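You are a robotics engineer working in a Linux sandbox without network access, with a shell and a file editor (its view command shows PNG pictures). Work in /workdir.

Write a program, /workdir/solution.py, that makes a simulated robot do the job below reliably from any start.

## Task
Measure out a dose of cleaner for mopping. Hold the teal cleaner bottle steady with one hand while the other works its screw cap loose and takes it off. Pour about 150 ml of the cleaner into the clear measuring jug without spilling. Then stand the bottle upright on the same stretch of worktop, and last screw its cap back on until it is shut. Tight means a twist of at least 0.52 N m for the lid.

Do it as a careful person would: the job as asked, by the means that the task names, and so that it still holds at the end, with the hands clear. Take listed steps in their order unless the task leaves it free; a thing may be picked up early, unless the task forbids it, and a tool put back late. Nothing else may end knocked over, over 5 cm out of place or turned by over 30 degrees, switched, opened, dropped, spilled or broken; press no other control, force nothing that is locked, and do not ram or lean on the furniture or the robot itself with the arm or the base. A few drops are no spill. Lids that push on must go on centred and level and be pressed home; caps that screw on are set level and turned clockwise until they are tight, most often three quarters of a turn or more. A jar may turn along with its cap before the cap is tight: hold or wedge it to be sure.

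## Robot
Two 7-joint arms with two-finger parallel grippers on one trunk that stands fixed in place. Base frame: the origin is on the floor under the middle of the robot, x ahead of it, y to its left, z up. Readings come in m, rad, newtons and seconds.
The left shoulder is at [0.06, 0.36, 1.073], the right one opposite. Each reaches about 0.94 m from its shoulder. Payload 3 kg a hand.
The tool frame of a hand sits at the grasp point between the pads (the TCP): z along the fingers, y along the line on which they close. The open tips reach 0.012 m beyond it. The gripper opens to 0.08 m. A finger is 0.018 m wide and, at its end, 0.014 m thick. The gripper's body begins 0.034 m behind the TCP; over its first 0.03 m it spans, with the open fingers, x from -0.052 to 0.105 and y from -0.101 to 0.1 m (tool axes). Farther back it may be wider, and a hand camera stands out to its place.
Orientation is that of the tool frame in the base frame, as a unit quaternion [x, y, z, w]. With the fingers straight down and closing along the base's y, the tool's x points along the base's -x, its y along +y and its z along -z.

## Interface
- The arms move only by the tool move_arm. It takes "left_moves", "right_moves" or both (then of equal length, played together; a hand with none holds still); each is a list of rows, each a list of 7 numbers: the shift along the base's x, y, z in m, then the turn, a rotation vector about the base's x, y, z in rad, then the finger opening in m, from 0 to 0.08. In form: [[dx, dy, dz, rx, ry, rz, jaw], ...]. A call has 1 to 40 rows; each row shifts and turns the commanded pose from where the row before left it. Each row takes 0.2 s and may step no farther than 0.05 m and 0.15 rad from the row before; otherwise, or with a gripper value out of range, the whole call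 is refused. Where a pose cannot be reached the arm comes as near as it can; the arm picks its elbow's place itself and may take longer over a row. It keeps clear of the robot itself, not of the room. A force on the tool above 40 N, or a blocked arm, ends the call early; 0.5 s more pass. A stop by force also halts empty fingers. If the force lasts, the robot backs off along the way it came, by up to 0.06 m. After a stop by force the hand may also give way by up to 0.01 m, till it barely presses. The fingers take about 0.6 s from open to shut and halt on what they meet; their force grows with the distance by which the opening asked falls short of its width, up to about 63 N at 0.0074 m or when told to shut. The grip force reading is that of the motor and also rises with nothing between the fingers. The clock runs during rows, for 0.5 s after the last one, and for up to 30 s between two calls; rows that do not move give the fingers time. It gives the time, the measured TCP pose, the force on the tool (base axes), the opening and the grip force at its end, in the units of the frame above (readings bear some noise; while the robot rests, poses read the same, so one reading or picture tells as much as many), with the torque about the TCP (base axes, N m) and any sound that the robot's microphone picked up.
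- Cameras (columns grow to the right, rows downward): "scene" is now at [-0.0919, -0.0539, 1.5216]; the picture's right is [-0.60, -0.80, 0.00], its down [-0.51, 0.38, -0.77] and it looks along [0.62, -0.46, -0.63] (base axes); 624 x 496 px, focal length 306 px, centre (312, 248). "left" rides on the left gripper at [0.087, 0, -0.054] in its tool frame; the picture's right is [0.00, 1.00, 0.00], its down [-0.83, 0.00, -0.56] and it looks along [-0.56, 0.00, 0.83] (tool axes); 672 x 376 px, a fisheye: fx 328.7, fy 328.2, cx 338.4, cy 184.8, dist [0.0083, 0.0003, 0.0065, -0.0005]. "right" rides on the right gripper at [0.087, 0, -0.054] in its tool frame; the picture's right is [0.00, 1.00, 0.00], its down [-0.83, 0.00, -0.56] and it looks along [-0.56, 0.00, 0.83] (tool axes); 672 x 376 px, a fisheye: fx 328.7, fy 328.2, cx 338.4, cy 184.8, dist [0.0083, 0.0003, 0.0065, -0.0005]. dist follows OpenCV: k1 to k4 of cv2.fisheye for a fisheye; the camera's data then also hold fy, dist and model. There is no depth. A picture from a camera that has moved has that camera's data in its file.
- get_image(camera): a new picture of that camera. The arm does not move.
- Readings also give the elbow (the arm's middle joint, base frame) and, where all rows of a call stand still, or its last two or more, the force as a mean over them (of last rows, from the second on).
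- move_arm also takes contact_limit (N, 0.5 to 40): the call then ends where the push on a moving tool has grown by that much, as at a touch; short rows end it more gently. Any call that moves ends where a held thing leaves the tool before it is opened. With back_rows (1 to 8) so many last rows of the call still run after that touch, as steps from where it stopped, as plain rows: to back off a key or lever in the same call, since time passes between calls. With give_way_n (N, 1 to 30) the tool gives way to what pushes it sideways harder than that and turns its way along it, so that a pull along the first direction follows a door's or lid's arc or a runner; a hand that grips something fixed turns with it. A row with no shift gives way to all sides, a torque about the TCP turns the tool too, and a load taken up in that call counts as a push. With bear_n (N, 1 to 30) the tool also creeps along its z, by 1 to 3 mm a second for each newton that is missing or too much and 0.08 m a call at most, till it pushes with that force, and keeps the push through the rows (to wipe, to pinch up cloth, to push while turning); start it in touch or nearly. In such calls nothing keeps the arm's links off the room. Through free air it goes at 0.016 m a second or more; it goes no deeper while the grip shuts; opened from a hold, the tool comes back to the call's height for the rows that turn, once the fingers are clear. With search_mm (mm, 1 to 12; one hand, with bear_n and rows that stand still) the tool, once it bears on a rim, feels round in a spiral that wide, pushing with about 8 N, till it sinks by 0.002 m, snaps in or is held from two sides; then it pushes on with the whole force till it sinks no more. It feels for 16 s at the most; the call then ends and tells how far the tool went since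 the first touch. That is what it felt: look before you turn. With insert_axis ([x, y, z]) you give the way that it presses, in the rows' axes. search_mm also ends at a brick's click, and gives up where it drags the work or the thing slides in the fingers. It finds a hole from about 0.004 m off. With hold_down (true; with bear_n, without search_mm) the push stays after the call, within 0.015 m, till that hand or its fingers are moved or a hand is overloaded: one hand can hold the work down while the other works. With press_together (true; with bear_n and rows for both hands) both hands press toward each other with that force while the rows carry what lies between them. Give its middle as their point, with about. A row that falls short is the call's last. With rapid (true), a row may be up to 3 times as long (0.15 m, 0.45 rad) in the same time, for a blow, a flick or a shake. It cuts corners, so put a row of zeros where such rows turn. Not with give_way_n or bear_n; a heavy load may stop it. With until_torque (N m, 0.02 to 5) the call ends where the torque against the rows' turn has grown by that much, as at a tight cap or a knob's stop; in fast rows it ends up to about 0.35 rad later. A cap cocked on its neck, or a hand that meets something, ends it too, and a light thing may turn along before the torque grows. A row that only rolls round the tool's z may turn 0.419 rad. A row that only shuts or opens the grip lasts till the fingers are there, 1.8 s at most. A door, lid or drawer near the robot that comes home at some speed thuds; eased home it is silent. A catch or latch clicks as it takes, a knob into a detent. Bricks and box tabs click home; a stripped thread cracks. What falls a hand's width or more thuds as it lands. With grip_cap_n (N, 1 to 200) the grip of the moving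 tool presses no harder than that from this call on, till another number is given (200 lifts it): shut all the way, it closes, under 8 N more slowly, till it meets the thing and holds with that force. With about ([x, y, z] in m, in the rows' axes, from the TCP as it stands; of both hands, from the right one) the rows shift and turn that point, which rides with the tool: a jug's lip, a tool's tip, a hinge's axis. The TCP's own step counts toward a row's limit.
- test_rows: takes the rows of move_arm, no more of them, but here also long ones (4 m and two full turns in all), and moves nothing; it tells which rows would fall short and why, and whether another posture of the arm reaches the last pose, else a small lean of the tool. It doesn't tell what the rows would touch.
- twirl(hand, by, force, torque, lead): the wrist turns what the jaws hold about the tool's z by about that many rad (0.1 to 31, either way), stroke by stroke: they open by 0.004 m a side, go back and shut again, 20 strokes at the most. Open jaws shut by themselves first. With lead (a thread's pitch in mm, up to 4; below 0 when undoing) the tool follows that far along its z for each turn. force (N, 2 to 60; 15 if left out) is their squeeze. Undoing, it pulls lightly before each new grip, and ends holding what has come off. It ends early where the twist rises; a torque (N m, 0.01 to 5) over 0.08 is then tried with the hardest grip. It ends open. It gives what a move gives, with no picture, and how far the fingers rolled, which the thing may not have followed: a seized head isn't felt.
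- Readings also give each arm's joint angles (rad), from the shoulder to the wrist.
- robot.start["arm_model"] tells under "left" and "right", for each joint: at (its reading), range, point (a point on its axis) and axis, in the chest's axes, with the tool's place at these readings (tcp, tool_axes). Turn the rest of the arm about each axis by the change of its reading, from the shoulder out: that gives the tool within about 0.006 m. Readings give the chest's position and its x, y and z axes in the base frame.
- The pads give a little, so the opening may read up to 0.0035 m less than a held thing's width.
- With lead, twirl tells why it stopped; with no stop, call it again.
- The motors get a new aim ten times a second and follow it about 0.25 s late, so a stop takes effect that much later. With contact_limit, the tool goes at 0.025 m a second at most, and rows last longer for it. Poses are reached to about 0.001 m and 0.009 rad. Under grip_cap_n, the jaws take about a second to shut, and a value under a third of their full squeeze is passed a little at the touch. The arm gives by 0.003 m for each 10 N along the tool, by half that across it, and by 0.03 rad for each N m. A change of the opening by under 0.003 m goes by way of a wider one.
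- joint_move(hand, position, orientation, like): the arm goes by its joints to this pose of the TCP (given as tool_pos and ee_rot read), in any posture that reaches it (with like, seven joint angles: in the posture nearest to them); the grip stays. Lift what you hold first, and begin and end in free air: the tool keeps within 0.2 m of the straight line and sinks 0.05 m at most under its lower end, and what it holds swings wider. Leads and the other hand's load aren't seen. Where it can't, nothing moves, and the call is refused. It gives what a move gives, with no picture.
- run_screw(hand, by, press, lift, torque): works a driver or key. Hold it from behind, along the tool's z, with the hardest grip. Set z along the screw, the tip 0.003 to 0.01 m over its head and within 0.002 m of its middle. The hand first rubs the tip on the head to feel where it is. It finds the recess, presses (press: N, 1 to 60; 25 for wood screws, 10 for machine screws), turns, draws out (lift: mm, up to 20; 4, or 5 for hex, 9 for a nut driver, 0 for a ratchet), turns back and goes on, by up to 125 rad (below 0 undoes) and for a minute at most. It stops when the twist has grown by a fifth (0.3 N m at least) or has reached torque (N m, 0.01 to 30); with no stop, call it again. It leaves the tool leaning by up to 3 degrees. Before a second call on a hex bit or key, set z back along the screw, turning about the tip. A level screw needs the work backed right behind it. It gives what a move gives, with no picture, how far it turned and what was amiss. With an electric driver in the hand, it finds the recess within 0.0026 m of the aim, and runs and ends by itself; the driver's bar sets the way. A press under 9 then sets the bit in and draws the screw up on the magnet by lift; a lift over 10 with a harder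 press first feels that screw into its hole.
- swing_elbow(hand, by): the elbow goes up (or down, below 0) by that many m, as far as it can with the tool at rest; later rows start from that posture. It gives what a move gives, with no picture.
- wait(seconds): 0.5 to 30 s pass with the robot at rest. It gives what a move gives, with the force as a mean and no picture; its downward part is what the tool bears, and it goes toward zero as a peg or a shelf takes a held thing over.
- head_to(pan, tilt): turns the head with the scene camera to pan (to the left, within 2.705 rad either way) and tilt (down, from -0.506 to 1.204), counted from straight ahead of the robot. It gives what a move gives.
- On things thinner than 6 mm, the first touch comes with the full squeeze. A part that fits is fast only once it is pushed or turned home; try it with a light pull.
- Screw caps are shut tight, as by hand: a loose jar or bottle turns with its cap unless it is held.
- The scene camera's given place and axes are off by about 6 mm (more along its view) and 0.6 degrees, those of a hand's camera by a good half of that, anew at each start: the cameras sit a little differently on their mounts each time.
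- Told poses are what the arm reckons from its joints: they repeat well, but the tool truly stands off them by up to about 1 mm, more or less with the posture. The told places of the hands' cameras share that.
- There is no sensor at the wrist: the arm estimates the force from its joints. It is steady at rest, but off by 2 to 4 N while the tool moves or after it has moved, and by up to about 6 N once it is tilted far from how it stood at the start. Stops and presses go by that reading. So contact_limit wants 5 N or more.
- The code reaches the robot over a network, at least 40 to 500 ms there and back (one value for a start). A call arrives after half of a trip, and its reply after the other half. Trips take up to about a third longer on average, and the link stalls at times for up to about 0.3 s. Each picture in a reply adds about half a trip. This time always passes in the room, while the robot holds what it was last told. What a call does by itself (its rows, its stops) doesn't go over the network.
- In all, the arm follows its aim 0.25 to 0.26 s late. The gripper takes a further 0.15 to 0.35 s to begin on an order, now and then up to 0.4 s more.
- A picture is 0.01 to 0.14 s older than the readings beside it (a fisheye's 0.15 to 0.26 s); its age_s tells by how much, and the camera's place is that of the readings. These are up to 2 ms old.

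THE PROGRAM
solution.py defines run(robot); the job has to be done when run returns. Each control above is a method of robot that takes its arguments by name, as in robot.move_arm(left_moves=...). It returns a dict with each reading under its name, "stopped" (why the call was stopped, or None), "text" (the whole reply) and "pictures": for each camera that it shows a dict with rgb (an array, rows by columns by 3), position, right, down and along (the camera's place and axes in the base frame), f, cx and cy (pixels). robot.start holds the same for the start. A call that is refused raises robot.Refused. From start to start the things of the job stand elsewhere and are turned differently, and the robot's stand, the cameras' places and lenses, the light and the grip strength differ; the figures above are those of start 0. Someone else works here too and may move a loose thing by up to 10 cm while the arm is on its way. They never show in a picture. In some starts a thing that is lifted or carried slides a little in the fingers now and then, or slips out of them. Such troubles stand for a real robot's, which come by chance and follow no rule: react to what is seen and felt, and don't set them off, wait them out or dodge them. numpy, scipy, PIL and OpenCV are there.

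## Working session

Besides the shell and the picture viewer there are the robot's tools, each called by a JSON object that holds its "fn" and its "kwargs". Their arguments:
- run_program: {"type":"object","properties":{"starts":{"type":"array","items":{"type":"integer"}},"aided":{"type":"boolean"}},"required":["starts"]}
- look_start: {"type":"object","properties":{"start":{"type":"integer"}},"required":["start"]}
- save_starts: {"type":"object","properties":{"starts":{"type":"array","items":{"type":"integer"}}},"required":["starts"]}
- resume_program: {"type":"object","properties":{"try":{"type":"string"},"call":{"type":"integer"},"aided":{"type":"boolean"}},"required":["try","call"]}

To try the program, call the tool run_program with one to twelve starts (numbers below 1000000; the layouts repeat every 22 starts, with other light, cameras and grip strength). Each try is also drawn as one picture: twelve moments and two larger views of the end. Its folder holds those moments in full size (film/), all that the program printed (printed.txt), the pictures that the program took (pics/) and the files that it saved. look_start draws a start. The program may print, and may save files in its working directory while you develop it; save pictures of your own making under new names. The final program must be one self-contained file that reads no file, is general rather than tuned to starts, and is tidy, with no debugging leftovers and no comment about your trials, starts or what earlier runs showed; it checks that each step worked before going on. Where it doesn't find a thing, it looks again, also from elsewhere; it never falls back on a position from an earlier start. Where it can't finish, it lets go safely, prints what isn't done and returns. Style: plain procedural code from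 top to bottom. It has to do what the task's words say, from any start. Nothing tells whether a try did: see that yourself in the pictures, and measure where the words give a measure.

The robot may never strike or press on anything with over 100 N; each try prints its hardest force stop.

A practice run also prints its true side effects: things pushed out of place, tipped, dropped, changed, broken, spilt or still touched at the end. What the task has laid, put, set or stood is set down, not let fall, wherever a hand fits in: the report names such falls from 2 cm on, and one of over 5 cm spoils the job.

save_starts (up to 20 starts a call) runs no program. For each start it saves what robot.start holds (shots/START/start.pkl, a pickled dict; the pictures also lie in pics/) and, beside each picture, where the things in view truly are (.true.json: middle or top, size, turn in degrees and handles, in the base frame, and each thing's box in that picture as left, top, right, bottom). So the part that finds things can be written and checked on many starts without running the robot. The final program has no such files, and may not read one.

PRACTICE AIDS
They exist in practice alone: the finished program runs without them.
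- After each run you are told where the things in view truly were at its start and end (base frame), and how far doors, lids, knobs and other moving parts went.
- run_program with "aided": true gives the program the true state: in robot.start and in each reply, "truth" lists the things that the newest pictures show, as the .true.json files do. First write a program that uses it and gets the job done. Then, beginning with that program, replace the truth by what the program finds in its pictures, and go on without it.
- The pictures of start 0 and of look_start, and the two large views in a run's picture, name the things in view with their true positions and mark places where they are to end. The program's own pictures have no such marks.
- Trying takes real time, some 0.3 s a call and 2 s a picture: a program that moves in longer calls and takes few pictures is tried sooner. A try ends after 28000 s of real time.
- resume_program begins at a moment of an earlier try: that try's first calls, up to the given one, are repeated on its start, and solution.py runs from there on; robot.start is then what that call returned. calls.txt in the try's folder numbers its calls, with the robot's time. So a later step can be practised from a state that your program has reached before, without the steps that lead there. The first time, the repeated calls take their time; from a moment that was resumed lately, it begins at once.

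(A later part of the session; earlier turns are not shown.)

```bash
cd /workdir && ls -la . dev runs && cat dev/p_see.py
```

```text
.:
total 8160
drwxr-xr-x  7 agent agent    4096 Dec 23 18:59 .
drwxr-xr-x 22 root  root     4096 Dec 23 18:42 ..
drwxr-xr-x  2 agent agent    4096 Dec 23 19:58 dev
-rw-r--r--  1 agent agent  963787 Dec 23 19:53 m0.png
-rw-r--r--  1 agent agent 2497089 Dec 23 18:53 m1.png
-rw-r--r--  1 agent agent 2466552 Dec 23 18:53 m2.png
-rw-r--r--  1 agent agent 2379662 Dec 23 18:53 m3.png
drwxr-xr-x  2 agent agent    4096 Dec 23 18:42 pics
drwxr-xr-x  9 agent agent    4096 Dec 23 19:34 runs
drwxr-xr-x 42 agent agent    4096 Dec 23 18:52 shots
-rw-r--r--  1 agent agent    6151 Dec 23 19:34 solution.py
drwxr-xr-x  3 agent agent    4096 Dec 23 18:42 start0
-rw-r--r--  1 agent agent     808 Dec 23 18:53 summ.py

dev:
total 8360
drwxr-xr-x 2 agent agent    4096 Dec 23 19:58 .
drwxr-xr-x 7 agent agent    4096 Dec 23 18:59 ..
-rw-r--r-- 1 agent agent    2708 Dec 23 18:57 base.py
-rw-r--r-- 1 agent agent    2169 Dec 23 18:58 e1.py
-rw-r--r-- 1 agent agent     846 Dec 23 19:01 e2.py
-rw-r--r-- 1 agent agent     534 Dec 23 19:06 e3.py
-rw-r--r-- 1 agent agent    1074 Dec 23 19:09 e4.py
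-rw-r--r-- 1 agent agent    1124 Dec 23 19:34 e5.py
-rw-r--r-- 1 agent agent     628 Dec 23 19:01 mont.py
-rw-r--r-- 1 agent agent    2319 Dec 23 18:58 mv.py
-rw-r--r-- 1 agent agent   17884 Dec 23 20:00 p_plan.py
-rw-r--r-- 1 agent agent   11781 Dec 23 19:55 p_see.py
-rw-r--r-- 1 agent agent 8448128 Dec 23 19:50 pads.npy
-rw-r--r-- 1 agent agent    1435 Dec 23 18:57 t1.py
-rw-r--r-- 1 agent agent    1377 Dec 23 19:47 t2.py
-rw-r--r-- 1 agent agent    1018 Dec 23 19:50 t3.py
-rw-r--r-- 1 agent agent     970 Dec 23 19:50 t4.py
-rw-r--r-- 1 agent agent    1847 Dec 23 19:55 t5.py
-rw-r--r-- 1 agent agent    2228 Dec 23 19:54 t6.py
-rw-r--r-- 1 agent agent    1072 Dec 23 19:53 t7.py
-rw-r--r-- 1 agent agent    1262 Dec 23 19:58 t8.py
-rw-r--r-- 1 agent agent    1035 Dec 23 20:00 t9.py

runs:
total 36
drwxr-xr-x 9 agent agent 4096 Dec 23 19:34 .
drwxr-xr-x 7 agent agent 4096 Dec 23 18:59 ..
drwxr-xr-x 4 agent agent 4096 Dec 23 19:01 003_start4
drwxr-xr-x 4 agent agent 4096 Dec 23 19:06 004_start4
drwxr-xr-x 4 agent agent 4096 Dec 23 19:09 005_start4
drwxr-xr-x 4 agent agent 4096 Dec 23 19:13 006_start4
drwxr-xr-x 4 agent agent 4096 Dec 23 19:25 007_start4
drwxr-xr-x 4 agent agent 4096 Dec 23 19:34 008_start4
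drwxr-xr-x 4 agent agent 4096 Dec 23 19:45 009_start4
import cv2
import numpy as np
from scipy.optimize import least_squares
from scipy.spatial.transform import Rotation

UP = np.array([0.0, 0.0, 1.0])
HANDS = ("left", "right")

# Shapes, as rows of: height, half width, half thickness, squareness of the section.
BODY = [(0.0, 0.047, 0.028, 2.8), (0.008, 0.0493, 0.03, 2.8), (0.148, 0.0493, 0.03, 2.8),
        (0.162, 0.048, 0.0293, 2.7), (0.178, 0.04, 0.0236, 2.7), (0.194, 0.0304, 0.022, 2.4),
        (0.206, 0.0235, 0.0213, 2.2), (0.216, 0.018, 0.018, 2.0), (0.2265, 0.017, 0.017, 2.0)]
CAPPED = np.array(BODY + [(0.2275, 0.0193, 0.0193, 2.0), (0.2505, 0.0193, 0.0193, 2.0)])
UNCAPPED = np.array(BODY + [(0.248, 0.0165, 0.0165, 2.0)])
JUG_HEIGHT, JUG_FOOT, JUG_RIM = 0.145, 0.05, 0.0595
# Outline of an open finger pad as its hand camera sees it (mm, across and down).
PAD = np.array([(49.6, -13.3), (39.2, -13.0), (36.6, -8.2), (36.1, -2.0), (38.4, 7.6),
                (45.9, 7.8), (53.9, -1.0)]) / 1000


def turn(vector):
    return Rotation.from_rotvec(vector).as_matrix()


def level(angle):
    """Level unit vectors at these azimuths."""
    return np.stack([np.cos(angle), np.sin(angle), np.zeros_like(angle)], -1)


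def grid(*axes):
    return np.stack(np.meshgrid(*axes, indexing="ij"), -1).reshape(-1, len(axes))


# ---------------------------------------------------------------- pictures

def lens(pic, angle):
    """How much the fisheye stretches this angle off its axis."""
    return 1 + sum(k * angle ** (2 * i + 2) for i, k in enumerate(pic["dist"]))


def project(pic, points):
    d = points - pic["position"]
    x, y, z = d @ pic["right"], d @ pic["down"], d @ pic["along"]
    if pic.get("model") == "fisheye":
        r = np.hypot(x, y) + 1e-9
        angle = np.minimum(np.arctan2(r, z), 1.5)
        scale = angle * lens(pic, angle) / r
    else:
        scale = 1 / np.maximum(z, 1e-3)
    return np.stack([pic["cx"] + pic["f"] * x * scale,
                     pic["cy"] + pic.get("fy", pic["f"]) * y * scale], -1)


def rays(pic, pixels):
    x = (pixels[..., 0] - pic["cx"]) / pic["f"]
    y = (pixels[..., 1] - pic["cy"]) / pic.get("fy", pic["f"])
    z = np.ones_like(x)
    if pic.get("model") == "fisheye":
        r = angle = np.hypot(x, y) + 1e-9
        for _ in range(5):
            angle = r / lens(pic, angle)
        z = r / np.tan(angle)
    d = np.stack([x, y, z], -1) @ np.array([pic["right"], pic["down"], pic["along"]])
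    return d / np.linalg.norm(d, axis=-1, keepdims=True)


def develop(pic):
    """Adds white-balanced colours and log brightness to a picture."""
    rgb = cv2.GaussianBlur(pic["rgb"].astype(np.float32), (0, 0), 0.7)
    grey = rgb.mean(-1)
    white = np.median(rgb[grey > np.percentile(grey, 60)], axis=0)
    colour = rgb / white
    return dict(pic, colour=colour, bright=np.log(colour.mean(-1) + 0.03))


def sample(pic, image, points):
    """The image's values where these points appear; NaN outside of the picture."""
    uv = project(pic, points).astype(np.float32)
    flat = uv.reshape(-1, uv.shape[-2], 2)
    parts = [cv2.remap(image, flat[i:i + 30000], None, cv2.INTER_LINEAR, borderValue=(np.nan,) * 4)
             for i in range(0, len(flat), 30000)]
    return np.concatenate(parts).reshape(uv.shape[:-1] + image.shape[2:])


def darker(pic, inner, outer, most):
    """By how much the inner points look darker than the outer ones, up to a limit."""
    step = sample(pic, pic["bright"], outer) - sample(pic, pic["bright"], inner)
    return np.clip(np.nan_to_num(step), -most, most)


def climb(score, best, steps):
    """Refines a maximum of score on ever finer grids."""
    around = grid(*[np.arange(-2, 3)] * len(best))
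    for step in steps:
        tries = best + around * step
        scores = score(tries)
        best = tries[scores.argmax()]
    return best, scores.max()


def mount_error(pic, tcp, axes):
    """How far a hand camera sits off its told place (tool axes), from the open pads in its view."""
    edge = np.roll(PAD, -1, 0) - PAD
    line = (PAD + np.linspace(0.15, 0.85, 5)[:, None, None] * edge).reshape(-1, 2)
    out = np.tile(edge[:, ::-1] * [-1, 1] / np.linalg.norm(edge, axis=1)[:, None], (5, 1))
    plane = np.array([(0, 1, 0), (-0.527, 0, -0.85)])
    inner, outer = [np.vstack([p, p * [-1, 1]]) @ plane for p in (line - 7e-4 * out, line + 7e-4 * out)]

    def score(shifts):
        seen = [tcp + (p - shifts[:, None]) @ axes.T for p in (inner, outer)]
        return np.tanh(darker(pic, *seen, 3.0) / 0.8).mean(-1)

    shifts = grid(*[np.arange(-0.012, 0.0121, 0.001)] * 3)
    return climb(score, shifts[score(shifts).argmax()], (5e-4, 2e-4, 1e-4))


# ---------------------------------------------------------------- fitting shapes to outlines

def teal(pic):
    """Mask of what has the colour of the bottle and its cap, closed across the label."""
    red, green, blue = np.moveaxis(pic["colour"] + 0.03, -1, 0)
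    core = (np.sqrt(green * blue) > 1.4 * red) & (blue > 0.8 * green) & (blue < 1.35 * green)
    core = cv2.medianBlur(core.astype(np.uint8), 3)
    tint = (green + blue) / 2 - red
    near = cv2.dilate(tint * core, np.ones((5, 5)))
    mask = (((tint > 0.4 * near) & (near > 0)) | (core > 0)).astype(np.uint8)
    return cv2.morphologyEx(mask, cv2.MORPH_CLOSE, cv2.getStructuringElement(cv2.MORPH_ELLIPSE, (15, 15)))


def blobs(mask, least):
    """Outlines of the patches of a mask, the largest first."""
    found = cv2.findContours(mask, cv2.RETR_EXTERNAL, cv2.CHAIN_APPROX_NONE)[0]
    found = sorted(found, key=cv2.contourArea, reverse=True)
    return [c[:, 0].astype(float) for c in found if cv2.contourArea(c) > least]


def outline_rays(pic, outline, count=150):
    """Rays that graze a thing: through its outline, save where the picture cuts it."""
    along = np.roll(outline, -2, 0) - np.roll(outline, 2, 0)
    outline = outline + 0.45 * along[:, ::-1] * [-1, 1] / (np.linalg.norm(along, axis=1)[:, None] + 1e-6)
    height, width = pic["bright"].shape
    outline = outline[((outline > 2) & (outline < [width - 3, height - 3])).all(1)]
    return pic["position"], rays(pic, outline[::max(1, len(outline) // count)])


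def miss(view, shape, foot, axes):
    """How far each ray passes outside of a shape; below zero where it goes through."""
    eye, way = (view[0] - foot) @ axes, view[1] @ axes
    top = shape[-1, 0]

    def distance(t):
        x, y, z = np.moveaxis(eye + t[..., None] * way[:, None], -1, 0)
        a, b, n = (np.interp(z, shape[:, 0], shape[:, k]) for k in (1, 2, 3))
        side = np.hypot(x, y) * (1 - (np.abs(x / a) ** n + np.abs(y / b) ** n + 1e-12) ** (-1 / n))
        return np.maximum(side, np.abs(z - top / 2) - top / 2)

    middle = way @ (top / 2 * UP - eye)
    for span in (top / 2 + shape[:, 1].max(), 0.012):
        t = middle[:, None] + np.linspace(-span, span, 31)
        d = distance(t)
        middle = t[np.arange(len(t)), d.argmin(1)]
    return d.min(1)


def fit(misses, guess, slack):
    """The numbers near guess that make the rays graze, and the share of rays that then do."""
    guess = np.array(guess, float)
    best = guess
    for scale in (0.008, 0.0015):
        def residual(x):
            m = misses(x) / scale
            return np.r_[np.sign(m) * np.sqrt(np.log1p(m * m)), (x - guess) / slack]
        best = least_squares(residual, best, x_scale=slack, diff_step=None, max_nfev=25, xtol=1e-5, ftol=1e-4).x
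    return best, np.mean(np.abs(misses(best)) < 0.003)


def meet(lines):
    """The point nearest to these lines (eye, direction), and its greatest distance from them."""
    across = [np.eye(3) - np.outer(way, way) for _, way in lines]
    point = np.linalg.solve(sum(across) + 1e-9 * np.eye(3), sum(m @ eye for m, (eye, _) in zip(across, lines)))
    return point, max(np.linalg.norm(m @ (point - eye)) for m, (eye, _) in zip(across, lines))


def find_bottle(pics):
    """Foot and yaw of the capped, standing bottle from two or more pictures, or None."""
    seen = [(pic, found[0]) for pic in pics for found in [blobs(teal(pic), 500)] if found]
    if len(seen) < 2:
        return None
    middle, spread = meet([(pic["position"], rays(pic, outline.mean(0))) for pic, outline in seen])
    if spread > 0.07:
        return None
    views = [outline_rays(pic, outline) for pic, outline in seen]
    weights = [1.0 if pic.get("model") == "fisheye" else 0.3 for pic, _ in seen]

    def misses(x):
        return np.concatenate([w * miss(v, CAPPED, x[:3], turn(x[3] * UP)) for v, w in zip(views, weights)])

    fits = [fit(misses, [*(middle - 0.12 * UP), yaw], np.array([0.05, 0.05, 0.05, 2.0])) for yaw in (0.0, 1.05, 2.1)]
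    best, share = max(fits, key=lambda f: f[1])
    return (best[:3], best[3], share) if share > 0.5 else None


# ---------------------------------------------------------------- worktop and jug

def find_worktop(pics, foot):
    """Front left corner of the worktop under foot and the azimuth from its front to its back."""
    length = np.arange(-0.5, 1.0, 0.02)[:, None]

    def front(tries):
        inward, right = level(tries[:, :1]), level(tries[:, :1] - np.pi / 2)
        line = foot - tries[:, 1, None, None] * inward + length * right
        return sum(darker(p, edge - 0.005 * inward, edge + 0.005 * inward, 0.2).mean(-1)
                   for p in pics for edge in (line, line - 0.03 * UP))

    tries = grid(np.arange(-1.2, 1.2, 0.012), np.arange(0.015, 0.45, 0.005))
    (angle, depth), front_score = climb(front, tries[front(tries).argmax()], (0.002, 0.001))
    inward, left = level(angle), level(angle + np.pi / 2)
    corners = foot - depth * inward + np.arange(0.02, 0.75, 0.003)[:, None] * left
    line = corners[:, None] + np.arange(0.02, 0.55, 0.01)[:, None] * inward
    ends = sum(darker(p, line + 0.008 * left, line - 0.008 * left, 0.2).mean(-1) for p in pics)
    return corners[ends.argmax()], angle, front_score, ends.max()


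def jug_edges(eye, centre):
    """Points on the jug's foot, rim and flanks as seen from eye, with the way out of its outline."""
    to_eye = eye - centre
    facing = np.arctan2(to_eye[:, 1], to_eye[:, 0])[:, None]
    flare = (JUG_RIM - JUG_FOOT) / JUG_HEIGHT
    graze = np.arccos(np.clip((JUG_FOOT + flare * to_eye[:, 2]) / np.hypot(to_eye[:, 0], to_eye[:, 1]), 0, 0.95))[:, None]
    arc, rise = np.linspace(-1, 1, 16), np.linspace(0.05, 0.9, 12)
    around = np.hstack([graze * arc, np.pi + (np.pi - graze) * arc, graze + 0 * rise, -graze + 0 * rise])
    height = np.r_[0 * arc, 1 + 0 * arc, rise, rise][:, None] * JUG_HEIGHT
    out = level(facing + around)
    points = centre[:, None] + (JUG_FOOT + flare * height) * out + height * UP
    sight = points - eye
    normal = np.cross(sight, np.cross(UP, out))
    normal[:, 32:] = out[:, 32:]
    normal *= np.sign(np.sum(normal * (points - centre[:, None] - 0.07 * UP), -1, keepdims=True))
    return points, normal / np.linalg.norm(normal, axis=-1, keepdims=True), np.linalg.norm(sight, axis=-1, keepdims=True)


def find_jug(pics, places):
    """Of these places, the one where the faint outline of the jug shows best, and how well."""
    def score(spots):
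        centres = np.c_[spots, np.full(len(spots), places[0, 2])]
        total = 0
        for pic in pics:
            points, normal, far = jug_edges(pic["position"], centres)
            step = normal * far * 2.0 / pic["f"]
            contrast = darker(pic, points - step, points + step, 1.0)
            total = total + (np.clip(contrast, -0.06, 0.06) * (np.abs(contrast) < 0.4)).mean(-1) / 0.06
        return total / len(pics)

    scores = score(places[:, :2])
    best, top = climb(score, places[scores.argmax(), :2], (0.002, 0.0007))
    rival = scores[np.linalg.norm(places[:, :2] - best, axis=1) > 0.04].max(initial=0)
    return np.r_[best, places[0, 2]], top, rival
```

```bash
cd /workdir && cat dev/p_plan.py && cat dev/t8.py dev/t9.py dev/base.py dev/mv.py
```

```text
# ---------------------------------------------------------------- arms and the room

CAMERA = np.array([0.087, 0.0, -0.054])
CAMERA_DIP = 0.597
# Balls that cover a hand: x, y, z in tool axes, and radius.
HAND_BALLS = np.array([(0, 0.045, -0.008, 0.02), (0, -0.045, -0.008, 0.02), (0.087, 0, -0.054, 0.022),
                       (0, 0.068, -0.068, 0.039), (0, -0.068, -0.068, 0.039), (0, 0, -0.075, 0.042),
                       (0, 0, -0.13, 0.055), (0, 0, -0.2, 0.062)])
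RADII = np.r_[HAND_BALLS[:, 3], 0.075, 0.085, 0.08, 0.08, 0.08, 0.08]
JUG_REACH = 0.108       # from the jug's axis to the end of its handle
FREE_DEPTH = 0.275      # behind this, the worktop is taken to be full of other things
CAP_GRIP = 0.243        # height of the TCP on the cap, over the bottle's foot
BODY_GRIP = 0.1         # height of the TCP on the body
BODY_BACK = 0.023       # the short fingers hold the bottle this far from its axis
STAND_OFF = 0.07        # the holding hand comes in from this far
HOVER = 0.045           # the hand for the cap comes down from this far
NECK = 0.016
MOUTH = UNCAPPED[-1, 0]
# The lip's way into the pour: tilt in degrees, distance short of the jug's axis, height over the worktop.
LIP_WAY = np.array([(0, 0.18, 0.268), (15, 0.15, 0.28), (30, 0.105, 0.282), (45, 0.06, 0.275),
                    (55, 0.03, 0.262), (65, 0.016, 0.24), (75, 0.014, 0.21), (82, 0.016, 0.194),
                    (92, 0.018, 0.186)])


def other(hand):
    return HANDS[hand == "left"]


def wrap(angle, period=2 * np.pi):
    return (angle + period / 2) % period - period / 2


def carried(axes, vector):
    return (axes @ np.asarray(vector)[..., None])[..., 0]


def hand_axes(azimuth, pitch, side):
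    """Tool axes for fingers that point along azimuth and pitch; side 1 has the camera above, -1 below."""
    azimuth, pitch, side = (v[..., None] for v in np.broadcast_arrays(azimuth, pitch, side))
    z = level(azimuth[..., 0]) * np.cos(pitch) - UP * np.sin(pitch)
    y = level(azimuth[..., 0] - np.pi / 2) * side
    return np.stack([np.cross(y, z), y, z], -1)


def chain(arm, q):
    """TCP, tool axes, and a point and the axis of each joint, for rows of joint angles."""
    axes, shift = np.tile(np.eye(3), (len(q), 1, 1)), np.tile(arm["chest"], (len(q), 1))
    points, spins = [], []
    for i, (point, axis) in enumerate(zip(arm["point"], arm["axis"])):
        points.append(axes @ point + shift)
        spins.append(axes @ axis)
        cross = np.cross(np.eye(3), axis / np.linalg.norm(axis))
        angle = (q[:, i] - arm["at"][i])[:, None, None]
        axes = axes @ (np.eye(3) + np.sin(angle) * cross + (1 - np.cos(angle)) * (cross @ cross))
        shift = points[-1] - axes @ point
    return axes @ arm["tcp"] + shift, axes @ arm["tool_axes"].T, np.stack(points, 1), np.stack(spins, 1)


def solve(arm, q, tcp, axes, rounds):
    """Joint angles near q for these poses, eased away from their limits, and the error that is left."""
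    low, high = arm["range"].T
    for k in range(rounds + 1):
        at, now, points, spins = chain(arm, q)
        error = np.c_[tcp - at, 0.3 * Rotation.from_matrix(axes @ now.swapaxes(1, 2)).as_rotvec()]
        if k == rounds:
            return q, np.linalg.norm(error, axis=1)
        columns = np.concatenate([np.cross(spins, at[:, None] - points), 0.3 * spins], 2)
        jacobian = columns.swapaxes(1, 2)
        ease = -0.15 * ((2 * q - low - high) / (high - low)) ** 5 * (k < rounds - 2)
        wanted = (error - carried(jacobian, ease))[..., None]
        step = ease + (columns @ np.linalg.solve(jacobian @ columns + 2e-4 * np.eye(6), wanted))[..., 0]
        q = np.clip(q + step * np.minimum(1, 0.5 / (np.abs(step).max(1, keepdims=True) + 1e-9)), low, high)


def hand_balls(tcp, axes):
    return tcp[..., None, :] + HAND_BALLS[:, :3] @ axes.swapaxes(-1, -2)


def arm_balls(arm, q):
    """Centres of balls that cover the arm, in the order of RADII."""
    tcp, axes, points, _ = chain(arm, q.reshape(-1, 7))
    shoulder, elbow, wrist = points[:, 1], points[:, 3], points[:, 5]
    links = [wrist, (2 * wrist + elbow) / 3, (wrist + 2 * elbow) / 3, elbow, (elbow + shoulder) / 2, shoulder]
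    return np.concatenate([hand_balls(tcp, axes), np.stack(links, 1)], 1).reshape(q.shape[:-1] + (-1, 3))


def on_worktop(room, points):
    """Distance from the worktop's left end, depth behind its front edge and height over it."""
    d = points - room["corner"]
    return d @ level(room["inward"] - np.pi / 2), d @ level(room["inward"]), d[..., 2]


def clearance(room, balls, bottle=None, other_arm=None):
    """The least room that an arm's balls have from the furniture, the jug, the bottle and the other arm."""
    def beyond(a, b):
        return np.hypot(np.maximum(a, 0), np.maximum(b, 0)) + np.minimum(np.maximum(a, b), 0)

    radii = RADII[:balls.shape[-2]]
    along, depth, height = on_worktop(room, balls)
    jug_along, jug_depth, _ = on_worktop(room, room["jug"])
    free = np.maximum(FREE_DEPTH, jug_depth - 0.7 * np.maximum(np.abs(along - jug_along) - 0.1, 0))
    gaps = [along + 0.22, 0.58 - depth, beyond(-depth, height), beyond(free - depth, height - 0.245)]
    stands = [(room["jug"], JUG_REACH, JUG_HEIGHT)]
    if bottle is not None:
        stands += [(bottle, 0.05, 0.17), (bottle, 0.022, 0.251)]
    for foot, radius, top in stands:
        gaps.append(beyond(np.linalg.norm((balls - foot)[..., :2], axis=-1) - radius, height - top))
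    if other_arm is not None:
        for centres in other_arm.reshape(-1, len(RADII), 3):
            gaps.append((np.linalg.norm(balls[..., None, :] - centres, axis=-1) - RADII).min(-1) - 0.015)
    return (np.min(gaps, 0) - radii).min(-1)


def cramped(gap):
    """A cost that rises as room runs out; what would touch is ruled out."""
    return np.clip(1 - gap / 0.05, 0, None) ** 2 + 100.0 * (gap < 0)


def strain(arm, q):
    """A cost for joints near their limits, a stretched elbow and a straight wrist."""
    low, high = arm["range"].T
    near = np.c_[np.minimum(q - low, high - q) / 0.6, (q[:, 3] - 0.45) / 0.7, np.abs(q[:, 5]) / 0.6]
    return 2 * (np.clip(1 - near, 0, None) ** 2).sum(1)


def best_ways(arm, room, tcps, axes, costs, bottle=None, other_arm=None, start=None):
    """Ranks ways (rows of poses) by how well the arm follows them: a list of (cost, index, joint angles).

    Without start, each way is tried from several postures.
    """
    shoulder = arm["chest"] + arm["point"][1]
    wrists = tcps - 0.207 * axes[..., 2]
    rough = costs + cramped(clearance(room, hand_balls(tcps, axes), bottle, other_arm).min(1))
    rough += 100.0 * (np.linalg.norm(wrists - shoulder, axis=-1).max(1) > 0.805)
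    index = np.argsort(rough)[:min(400, np.sum(rough < 100))]
    if not len(index):
        return []
    if start is None:
        seeds = np.array([(0, 0.3, 0, 1.7, j5, 1.2, j7) for j5 in (-1.5, 1.5) for j7 in (-2.3, 0.7)])
        index, q = np.repeat(index, len(seeds)), np.tile(seeds, (len(index), 1))
        aim = wrists[index, 0] - shoulder
        q[:, 0] = np.arctan2(aim[:, 1], aim[:, 0]) * arm["axis"][0, 2]
    else:
        q = np.tile(start, (len(index), 1))
    joints, worst = np.zeros((len(q), 0, 7)), np.zeros(len(q))
    for k in range(tcps.shape[1]):
        last = q
        q, error = solve(arm, q, tcps[index, k], axes[index, k], 7 if k else 30)
        cost = strain(arm, q) + cramped(clearance(room, arm_balls(arm, q), bottle, other_arm))
        keep = (error < 0.003) & (cost < 100) & ((np.abs(q - last).max(1) < 1.2) | (k == 0))
        joints = np.concatenate([joints, q[:, None]], 1)[keep]
        index, q, worst = index[keep], q[keep], np.maximum(worst, cost)[keep]
        if not len(index):
            return []
    total = worst + costs[index]
    return [(total[i], index[i], joints[i]) for i in np.argsort(total)]


# ---------------------------------------------------------------- planning the job

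def hold_pose(foot, azimuth):
    """TCP and tool axes that hold the upright bottle from its narrow side."""
    axes = hand_axes(azimuth, 0.0, 1)
    return foot + BODY_GRIP * UP - BODY_BACK * axes[..., 2], axes


def pour_pose(jug, heading, tilt):
    """The bottle's foot, and its turn from upright, when tilted (degrees) along heading over the jug."""
    short, height = (np.interp(tilt, LIP_WAY[:, 0], LIP_WAY[:, k]) for k in (1, 2))
    tip = turn(np.radians(tilt) * level(heading + np.pi / 2))
    lip = jug - short * level(heading) + height * UP
    return lip - carried(tip, MOUTH * UP + NECK * level(heading)), tip


def carry_way(room, spot, azimuth, heading, roll):
    """Feet and azimuths of the upright bottle from its spot, round the front of the jug, to the pour."""
    jug, front = room["jug"], room["inward"] + np.pi
    away = spot - jug
    begin, end = wrap(np.arctan2(away[..., 1], away[..., 0]) - front), wrap(heading + np.pi - front)
    far, near = np.linalg.norm(away[..., :2], axis=-1), LIP_WAY[0, 1] + NECK
    swing = wrap(heading + roll * np.pi / 2 - azimuth)
    lift = (LIP_WAY[0, 2] - MOUTH) * UP
    return [(jug + lift + np.asarray(far + s * (near - far))[..., None] * level(front + begin + s * (end - begin)),
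             azimuth + s * swing) for s in np.linspace(0, 1, 6)]


def pour_way(room, spot, azimuth, heading, roll):
    """Poses of the holding hand from the bottle's spot into the pour."""
    poses = [hold_pose(*stand) for stand in carry_way(room, spot, azimuth, heading, roll)]
    grip, upright = hold_pose(np.zeros(3), heading + roll * np.pi / 2)
    for tilt in (25, 50, 70, 90):
        foot, tip = pour_pose(room["jug"], heading, tilt)
        poses.append((foot + carried(tip, grip), tip @ upright))
    return poses


def stacked(poses):
    return np.stack([p[0] for p in poses], -2), np.stack([p[1] for p in poses], -3)


def from_shoulder(arm, points):
    """Azimuth of these points as seen from the arm's shoulder."""
    aim = points - arm["chest"] - arm["point"][1]
    return np.arctan2(aim[..., 1], aim[..., 0])


def cap_ways(arm, room, spots, other_arm=None):
    """Ways down onto the cap of a bottle at these spots, with the wrist in the middle of its range."""
    axes = hand_axes(from_shoulder(arm, spots) + np.pi / 4 * arm["axis"][0, 2], np.pi / 2, -1)
    poses = [(spots + (CAP_GRIP + over) * UP, axes) for over in (HOVER, 0.0)]
    return best_ways(arm, room, *stacked(poses), np.zeros(len(spots)), other_arm=other_arm)


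def passing(a, b, point):
    """How near the lines from a to b come to a point."""
    way, to = b - a, point - a
    share = np.clip(np.sum(way * to, -1) / (np.sum(way * way, -1) + 1e-9), 0, 1)
    return np.linalg.norm(to - share[..., None] * way, axis=-1)


def watch_ways(arm, room, heading, pouring):
    """Poses from which this hand's camera sees jug and lip past the pouring arm, whose balls are given."""
    around, dip, aside, far = grid(np.radians(np.arange(0, 360, 12)), [0.35, 0.5, 0.65], [-0.55, 0.55], [0.3, 0.35]).T
    eye = room["jug"] + 0.06 * UP + far[:, None] * (np.sin(dip)[:, None] * UP - np.cos(dip)[:, None] * level(around))
    axes = hand_axes(around, dip + CAMERA_DIP, -1)
    axes = turn(aside[:, None] * carried(axes, (-np.cos(CAMERA_DIP), 0, -np.sin(CAMERA_DIP)))) @ axes
    tcp = eye - carried(axes, CAMERA)
    foot, tip = pour_pose(room["jug"], heading, 75)
    body = foot + np.linspace(0.02, 0.16, 5)[:, None] * tip[:, 2]
    blockers, sizes = np.vstack([pouring[-2], pouring[-1], body]), np.r_[RADII, RADII, [0.045] * 5]
    sight = (passing(eye[:, None], room["jug"] + 0.02 * UP, blockers) - sizes).min(1)
    apart = np.linalg.norm(hand_balls(tcp, axes)[:, :, None] - body, axis=-1).min((1, 2)) - 0.11
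    along, depth, _ = on_worktop(room, tcp)
    costs = (cramped(sight - 0.04) + cramped(apart) + 0.5 * np.abs(np.cos(around - heading)) + np.abs(dip - 0.5)
             + 2 * (far - 0.3) + 0.3 * ((along > 0.72) | (depth < 0.04)))
    return best_ways(arm, room, tcp[:, None], axes[:, None], costs, other_arm=pouring)


def plan_job(arms, room, bottle, holders=HANDS, held=None):
    """Chooses the hand that holds, the spot where the bottle is opened and shut, and the way to pour.

    With held (joint angles and azimuth) the bottle is in the hand already and keeps its spot.
    """
    places = grid(np.arange(0.09, 0.69, 0.03), [0.08, 0.13])
    spots = room["corner"] + places[:, :1] * level(room["inward"] - np.pi / 2) + places[:, 1:] * level(room["inward"])
    near = np.linalg.norm(bottle - room["jug"])
    spots = spots[(passing(bottle, spots, room["jug"]) > min(0.165, near - 0.003))
                  & (np.linalg.norm(spots - room["jug"], axis=1) > 0.17)]
    if held:
        spots = bottle[None]
    plans = []
    for holder in holders:
        capping = {i: cost for cost, i, _ in cap_ways(arms[other(holder)], room, spots)[::-1]}
        if not capping:
            continue
        headings = room["inward"] + np.radians(np.arange(-90, 91, 15))
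        choices = grid(sorted(capping), headings, [-1, 1], [0] if held else [-0.8, -0.4, 0, 0.4, 0.8])
        spot, (heading, roll, swing) = spots[choices[:, 0].astype(int)], choices[:, 1:].T
        azimuth = held[1] + 0 * swing if held else heading + roll * np.pi / 2 - swing
        costs = (np.array([capping[i] for i in choices[:, 0]]) + 0.1 * np.abs(wrap(heading + roll * np.pi / 2 - azimuth))
                 + 0.3 * np.linalg.norm(spot - bottle, axis=1) + 0.1 * np.abs(heading - room["inward"]))
        tcp, axes = hold_pose(spot, azimuth)
        poses = [(tcp - STAND_OFF * axes[..., 2], axes), (tcp, axes)] + pour_way(room, spot, azimuth, heading, roll)
        ways = best_ways(arms[holder], room, *stacked(poses[2:] if held else poses), costs, start=held and held[0])
        for cost, i, joints in {way[1]: way for way in ways[::-1]}.values():
            plans.append(dict(cost=cost, holder=holder, capper=other(holder), spot=spot[i], azimuth=azimuth[i],
                              heading=heading[i], roll=roll[i], joints=joints))
    whole = []
    for plan in sorted(plans, key=lambda plan: plan["cost"])[:40]:
        if len(whole) >= 4 and plan["cost"] > min(p["cost"] for p in whole) - 0.3:
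            break
        arm, balls = arms[plan["capper"]], arm_balls(arms[plan["holder"]], plan["joints"])
        capping = cap_ways(arm, room, plan["spot"][None], balls[:2])
        watching = capping and watch_ways(arm, room, plan["heading"], balls)
        if watching:
            cost = plan["cost"] + 0.5 * capping[0][0] + 0.5 * watching[0][0]
            whole.append(dict(plan, cost=cost, over_cap=capping[0][2][0], watch=watching[0][2][0]))
    return sorted(whole, key=lambda plan: plan["cost"])


def plan_fetch(arms, room, foot, yaw, plan):
    """The hand and the way that take the bottle by its cap to the planned spot and, if they can, turn it."""
    needed = wrap(plan["azimuth"] - yaw, np.pi)
    options = []
    for hand, arm in arms.items():
        aside, pitch, by = grid(np.radians(np.arange(-180, 180, 20)), np.radians([90, 70, 50, 30]),
                                [needed, needed - np.copysign(np.pi, needed), 0.0]).T
        azimuth = from_shoulder(arm, foot) + aside
        poses = [(foot + share * (plan["spot"] - foot) + CAP_GRIP * UP + 0 * by[:, None],
                  hand_axes(azimuth + max(0, 1.25 * share - 0.25) * by, pitch, -1)) for share in np.linspace(0, 1, 6)]
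        ends = [(tcp - HOVER * axes[..., 2], axes) for tcp, axes in (poses[0], poses[-1])]
        tcps, axes = stacked(ends[:1] + poses + ends[1:])
        unturned = np.abs(wrap(by - needed, np.pi)) > 0.1
        costs = 0.1 * np.abs(by) + 0.6 * (np.pi / 2 - pitch) + 2.0 * unturned + 0.05 * np.abs(aside)
        costs += 100.0 * (unturned & (np.linalg.norm(plan["spot"] - foot) < 0.03))
        for cost, i, joints in best_ways(arm, room, tcps, axes, costs)[:1]:
            options.append(dict(cost=cost, hand=hand, joints=joints, tcps=tcps[i], axes=axes[i]))
    return min(options, key=lambda option: option["cost"], default=None)


def parking(arm, room, q, bottle, other_arm):
    """Joint angles, near q, with the hand high up and out of the way of the other arm's balls."""
    azimuth, far, high = grid(np.radians(np.arange(-90, 91, 15)), [0.3, 0.38, 0.46], [0.27, 0.36]).T
    tcp = arm["chest"] + arm["point"][1] + far[:, None] * level(azimuth) + high[:, None] * UP
    costs = np.linalg.norm(tcp - chain(arm, q[None])[0], axis=1)
    ways = best_ways(arm, room, tcp[:, None], hand_axes(azimuth, np.pi / 2, -1)[:, None], costs, bottle, other_arm)
    return ways[0][2][0] if ways else None


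def route(arm, room, start, goal, bottle, other_arm):
    """Corners of a free way through joint space from start to goal, or None."""
    random = np.random.default_rng(0)
    share = np.linspace(0, 1, 9)[1:, None]
    ends = clearance(room, arm_balls(arm, np.array([start, goal])), bottle, other_arm)
    ramp = np.minimum(np.minimum(ends[0] + np.linspace(0, 0.2, 24), ends[1] + np.linspace(0.2, 0, 24)), 0.02)
    best = start + np.array([[1 / 3], [2 / 3]]) * (goal - start)
    for spread in (0.9, 0.6, 0.4, 0.25, 0.15):
        noise = random.normal(size=(150, 1, 7)) + 0.6 * random.normal(size=(150, 2, 7))
        vias = np.clip(best + noise * np.linspace(0, spread, 150)[:, None, None], *(arm["range"] + [0.1, -0.1]).T)
        corners = np.concatenate([np.tile(start, (150, 1, 1)), vias, np.tile(goal, (150, 1, 1))], 1)
        legs = np.diff(corners, axis=1)
        path = (corners[:, :-1, None] + share * legs[:, :, None]).reshape(150, 24, 7)
        gap = clearance(room, arm_balls(arm, path), bottle, other_arm)
        lack = np.maximum(ramp - gap, 0).max(1)
        costs = np.linalg.norm(legs, axis=-1).sum(1) + 6 * (np.clip(1 - gap / 0.06, 0, None) ** 2).mean(1) + 150 * lack
        best, short = vias[costs.argmin()], lack[costs.argmin()]
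    return [start, *best, goal] if short < 0.012 else None
import sys,time,pickle; sys.path.insert(0,'.')
exec(open('dev/p_see.py').read()+open('dev/p_plan.py').read())
from summ import things
np.set_printoptions(precision=2,suppress=True,linewidth=200)
def setup(i):
    s=pickle.load(open(f'shots/{i}/start.pkl','rb')); th=things(i); w=th['left tea point worktop']
    arms={h:dict({k:np.array(v,float) for k,v in s['arm_model'][h].items()},chest=np.array(s['chest position'])) for h in HANDS}
    a=np.radians(w['yaw']+90); tc=np.array(w['top'])-0.309*level(a)+0.3735*level(a+np.pi/2)
    j=th['measuring jug']; jug=np.array([*j['centre'][:2],0.91])-0.0183*level(np.radians(j['yaw']))
    return s,arms,dict(corner=tc,inward=a,jug=jug),np.array([*th['cleaner bottle']['centre'][:2],0.91]),np.radians(th['cleaner bottle']['yaw'])
if __name__=='__main__':
  for i in range(22):
    s,arms,room,b,yaw=setup(i); t=time.time()
    P=plan_job(arms,room,b); out=[]
    for h in HANDS:
        for sd in SIDES:
            q=[p for p in P if p['holder']==h and p['side']==sd]
            out.append('%s%+d %.2f (%.2f,%.2f) a%4d h%3d'%(h[0],sd,q[0]['cost'],*q[0]['spot'][:2],np.degrees(q[0]['azimuth']),np.degrees(q[0]['heading'])) if q else '%s%+d -'%(h[0],sd))
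    print(i,' | '.join(out),'%.1fs'%(time.time()-t),flush=True)
exec(open('dev/t8.py').read().split("if __name__")[0])
for i in range(22):
    s,arms,room,b,yaw=setup(i); t=time.time()
    P=plan_job(arms,room,b)
    if not P: print(i,'none'); continue
    p=P[0]; t1=time.time()-t; f=plan_fetch(arms,room,b,yaw,p)
    w=chain(arms[p['capper']],p['watch'][None])
    o='%d %s %.2f (%.2f,%.2f) a%d h%d watch %s'%(i,p['holder'],p['cost'],*p['spot'][:2],np.degrees(p['azimuth']),np.degrees(p['heading']),w[0][0]-room['jug'])
    if f:
        h=f['hand']; q={k:np.array(s[k+'_joint angles']) for k in HANDS}; fb=arm_balls(arms[h],f['joints'])
        g=clearance(room,arm_balls(arms[other(h)],q[other(h)]),None,fb); pk=parking(arms[other(h)],room,q[other(h)],b,fb)
        r=route(arms[h],room,q[h],f['joints'][0],b,arm_balls(arms[other(h)],pk))
        o+=' fetch %s %.2f pitch %d g %.2f route %s'%(h,f['cost'],np.degrees(np.arcsin(-f['axes'][0][2,2].clip(-1,1))),g,None if r is None else '%.1f'%np.linalg.norm(np.diff(r,axis=0),axis=1).sum())
    print(o,'%.1fs %.1fs'%(t1,time.time()-t),flush=True)
import numpy as np, cv2, pickle, json
from scipy.spatial.transform import Rotation as Rot
UP=np.array([0,0,1.0])
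def project(pic,P):
    d=np.asarray(P,float)-pic['position']
    x,y,z=d@pic['right'],d@pic['down'],d@pic['along']
    if pic.get('model')=='fisheye':
        r=np.hypot(x,y)+1e-12; t=np.arctan2(r,z); k=pic['dist']
        s=t*(1+k[0]*t**2+k[1]*t**4+k[2]*t**6+k[3]*t**8)/r
        return np.stack([pic['cx']+pic['f']*x*s,pic['cy']+pic['fy']*y*s],-1)
    z=np.maximum(z,1e-6)
    return np.stack([pic['cx']+pic['f']*x/z,pic['cy']+pic['f']*y/z],-1)
def rays(pic,uv):
    uv=np.asarray(uv,float)
    x=(uv[...,0]-pic['cx'])/pic['f']; y=(uv[...,1]-pic['cy'])/pic.get('fy',pic['f'])
    z=np.ones_like(x)
    if pic.get('model')=='fisheye':
        td=np.hypot(x,y)+1e-12; t=td.copy(); k=pic['dist']
        for _ in range(6): t=td/(1+k[0]*t**2+k[1]*t**4+k[2]*t**6+k[3]*t**8)
        x,y,z=x*np.sin(t)/td,y*np.sin(t)/td,np.cos(t)
    d=x[...,None]*pic['right']+y[...,None]*pic['down']+z[...,None]*pic['along']
    return d/np.linalg.norm(d,axis=-1,keepdims=True)
def on_plane(pic,uv,z):
    d=rays(pic,uv); return pic['position']+d*((z-pic['position'][2])/d[...,2])[...,None]
def fk(m,q):
    q=np.atleast_2d(q); n=len(q)
    R=np.tile(np.eye(3),(n,1,1)); t=np.zeros((n,3)); P=[];A=[]
    for i in range(7):
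        a=np.array(m['axis'][i]);a=a/np.linalg.norm(a);p=np.array(m['point'][i])
        P.append(R@p+t);A.append(R@a)
        Ri=Rot.from_rotvec(np.outer(q[:,i]-m['at'][i],a)).as_matrix()
        t=t+np.einsum('nij,nj->ni',R,p-Ri@p); R=R@Ri
    c=np.array([0,0,1.073])
    return R@np.array(m['tcp'])+t+c, R@np.array(m['tool_axes']).T, np.stack(P,1)+c, np.stack(A,1)
def ik(m,pos,rot,q,it=40):
    q=np.array(np.atleast_2d(q),float); rg=np.array(m['range']); mid=rg.mean(1); half=(rg[:,1]-rg[:,0])/2
    for k in range(it):
        p,R,P,A=fk(m,q)
        e=np.concatenate([pos-p,0.3*Rot.from_matrix(rot@R.transpose(0,2,1)).as_rotvec()],1)
        J=np.concatenate([np.cross(A,p[:,None]-P),0.3*A],2).transpose(0,2,1)
        Ji=J.transpose(0,2,1)@np.linalg.inv(J@J.transpose(0,2,1)+4e-4*np.eye(6))
        z=-0.15*((q-mid)/half)**5*(k<it-6)
        dq=np.einsum('nij,nj->ni',Ji,e-np.einsum('nij,nj->ni',J,z))+z
        dq*=np.minimum(1,0.4/(np.abs(dq).max(1,keepdims=True)+1e-9))
        q=np.clip(q+dq,rg[:,0],rg[:,1])
    return q,np.linalg.norm(e,axis=1),(half-np.abs(q-mid)).min(1)
def grip_rot(az,pitch,cam_up=True):
    """tool z at azimuth az, pitched down; camera on the upper/far side"""
    z=np.array([np.cos(az)*np.cos(pitch),np.sin(az)*np.cos(pitch),-np.sin(pitch)])
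    y=np.array([np.sin(az),-np.cos(az),0.0])*(1 if cam_up else -1)
    return np.stack([np.cross(y,z),y,z],1)
class Ctl:
    def __init__(s,robot):
        s.r=robot; s.last=robot.start; s.jaw={h:(0.08 if robot.start[h+'_finger_gap']>0.078 else 0.0) for h in('left','right')}
    def upd(s,r):
        s.last=r; return r
    def pose(s,h):
        return np.array(s.last[h+'_tool_pos']),Rot.from_quat(s.last[h+'_ee_rot']).as_matrix()
    def say(s,tag,h):
        r=s.last
        print(tag,'t',r['t'],h,np.round(r[h+'_tool_pos'],4),'F',r[h+'_wrist_force'],'T',r[h+'_torque'],'gap',r[h+'_finger_gap'],r[h+'_gripper_force'],'q',np.round(r[h+'_joint angles'],2),'stop',r['stopped'])
    def rows(s,h,rows,**k):
        for i in range(0,len(rows),40):
            s.upd(s.r.move_arm(**{h+'_moves':[list(map(float,x)) for x in rows[i:i+40]]},**k))
            if s.last['stopped']: break
        return s.last
    def go(s,h,p,R=None,jaw=None,step=0.04,turn=0.12,**k):
        p0,R0=s.pose(h)
        if jaw is not None: s.jaw[h]=jaw
        d=np.array(p)-p0; w=Rot.from_matrix(R@R0.T).as_rotvec() if R is not None else np.zeros(3)
        n=int(max(1,np.ceil(np.linalg.norm(d)/step),np.ceil(np.linalg.norm(w)/turn)))
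        return s.rows(h,[[*d/n,*w/n,s.jaw[h]]]*n,**k)
    def rel(s,h,d=(0,0,0),w=(0,0,0),n=1,jaw=None,**k):
        if jaw is not None: s.jaw[h]=jaw
        return s.rows(h,[[*np.array(d)/n,*np.array(w)/n,s.jaw[h]]]*n,**k)
    def jm(s,h,p,R,like=None):
        k={} if like is None else {'like':[float(x) for x in like]}
        return s.upd(s.r.joint_move(hand=h,position=[float(x) for x in p],orientation=[float(x) for x in Rot.from_matrix(R).as_quat()],**k))
    def pic(s,cam,name=None):
        r=s.r.get_image(camera=cam); p=r['pictures'][cam]
        if name: pickle.dump(dict(p,truth=r.get('truth'),read={k:v for k,v in s.last.items() if k not in('pictures','arm_model')}),open(name+'.pkl','wb'))
        return p
def down_rot(az):
    """fingers down, camera on side az"""
    x=np.array([np.cos(az),np.sin(az),0]); z=-UP
    return np.stack([x,np.cross(z,x),z],1)
def look_pose(target,az,dep,dist,up=True):
    """tool pose whose camera looks along azimuth az, dep below level, at target from dist"""
    R=grip_rot(az,dep-np.radians(34)*(1 if up else -1),up)
    d=np.array([np.cos(az)*np.cos(dep),np.sin(az)*np.cos(dep),-np.sin(dep)])
    return np.array(target)-dist*d-R@np.array([0.087,0,-0.054]),R
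```

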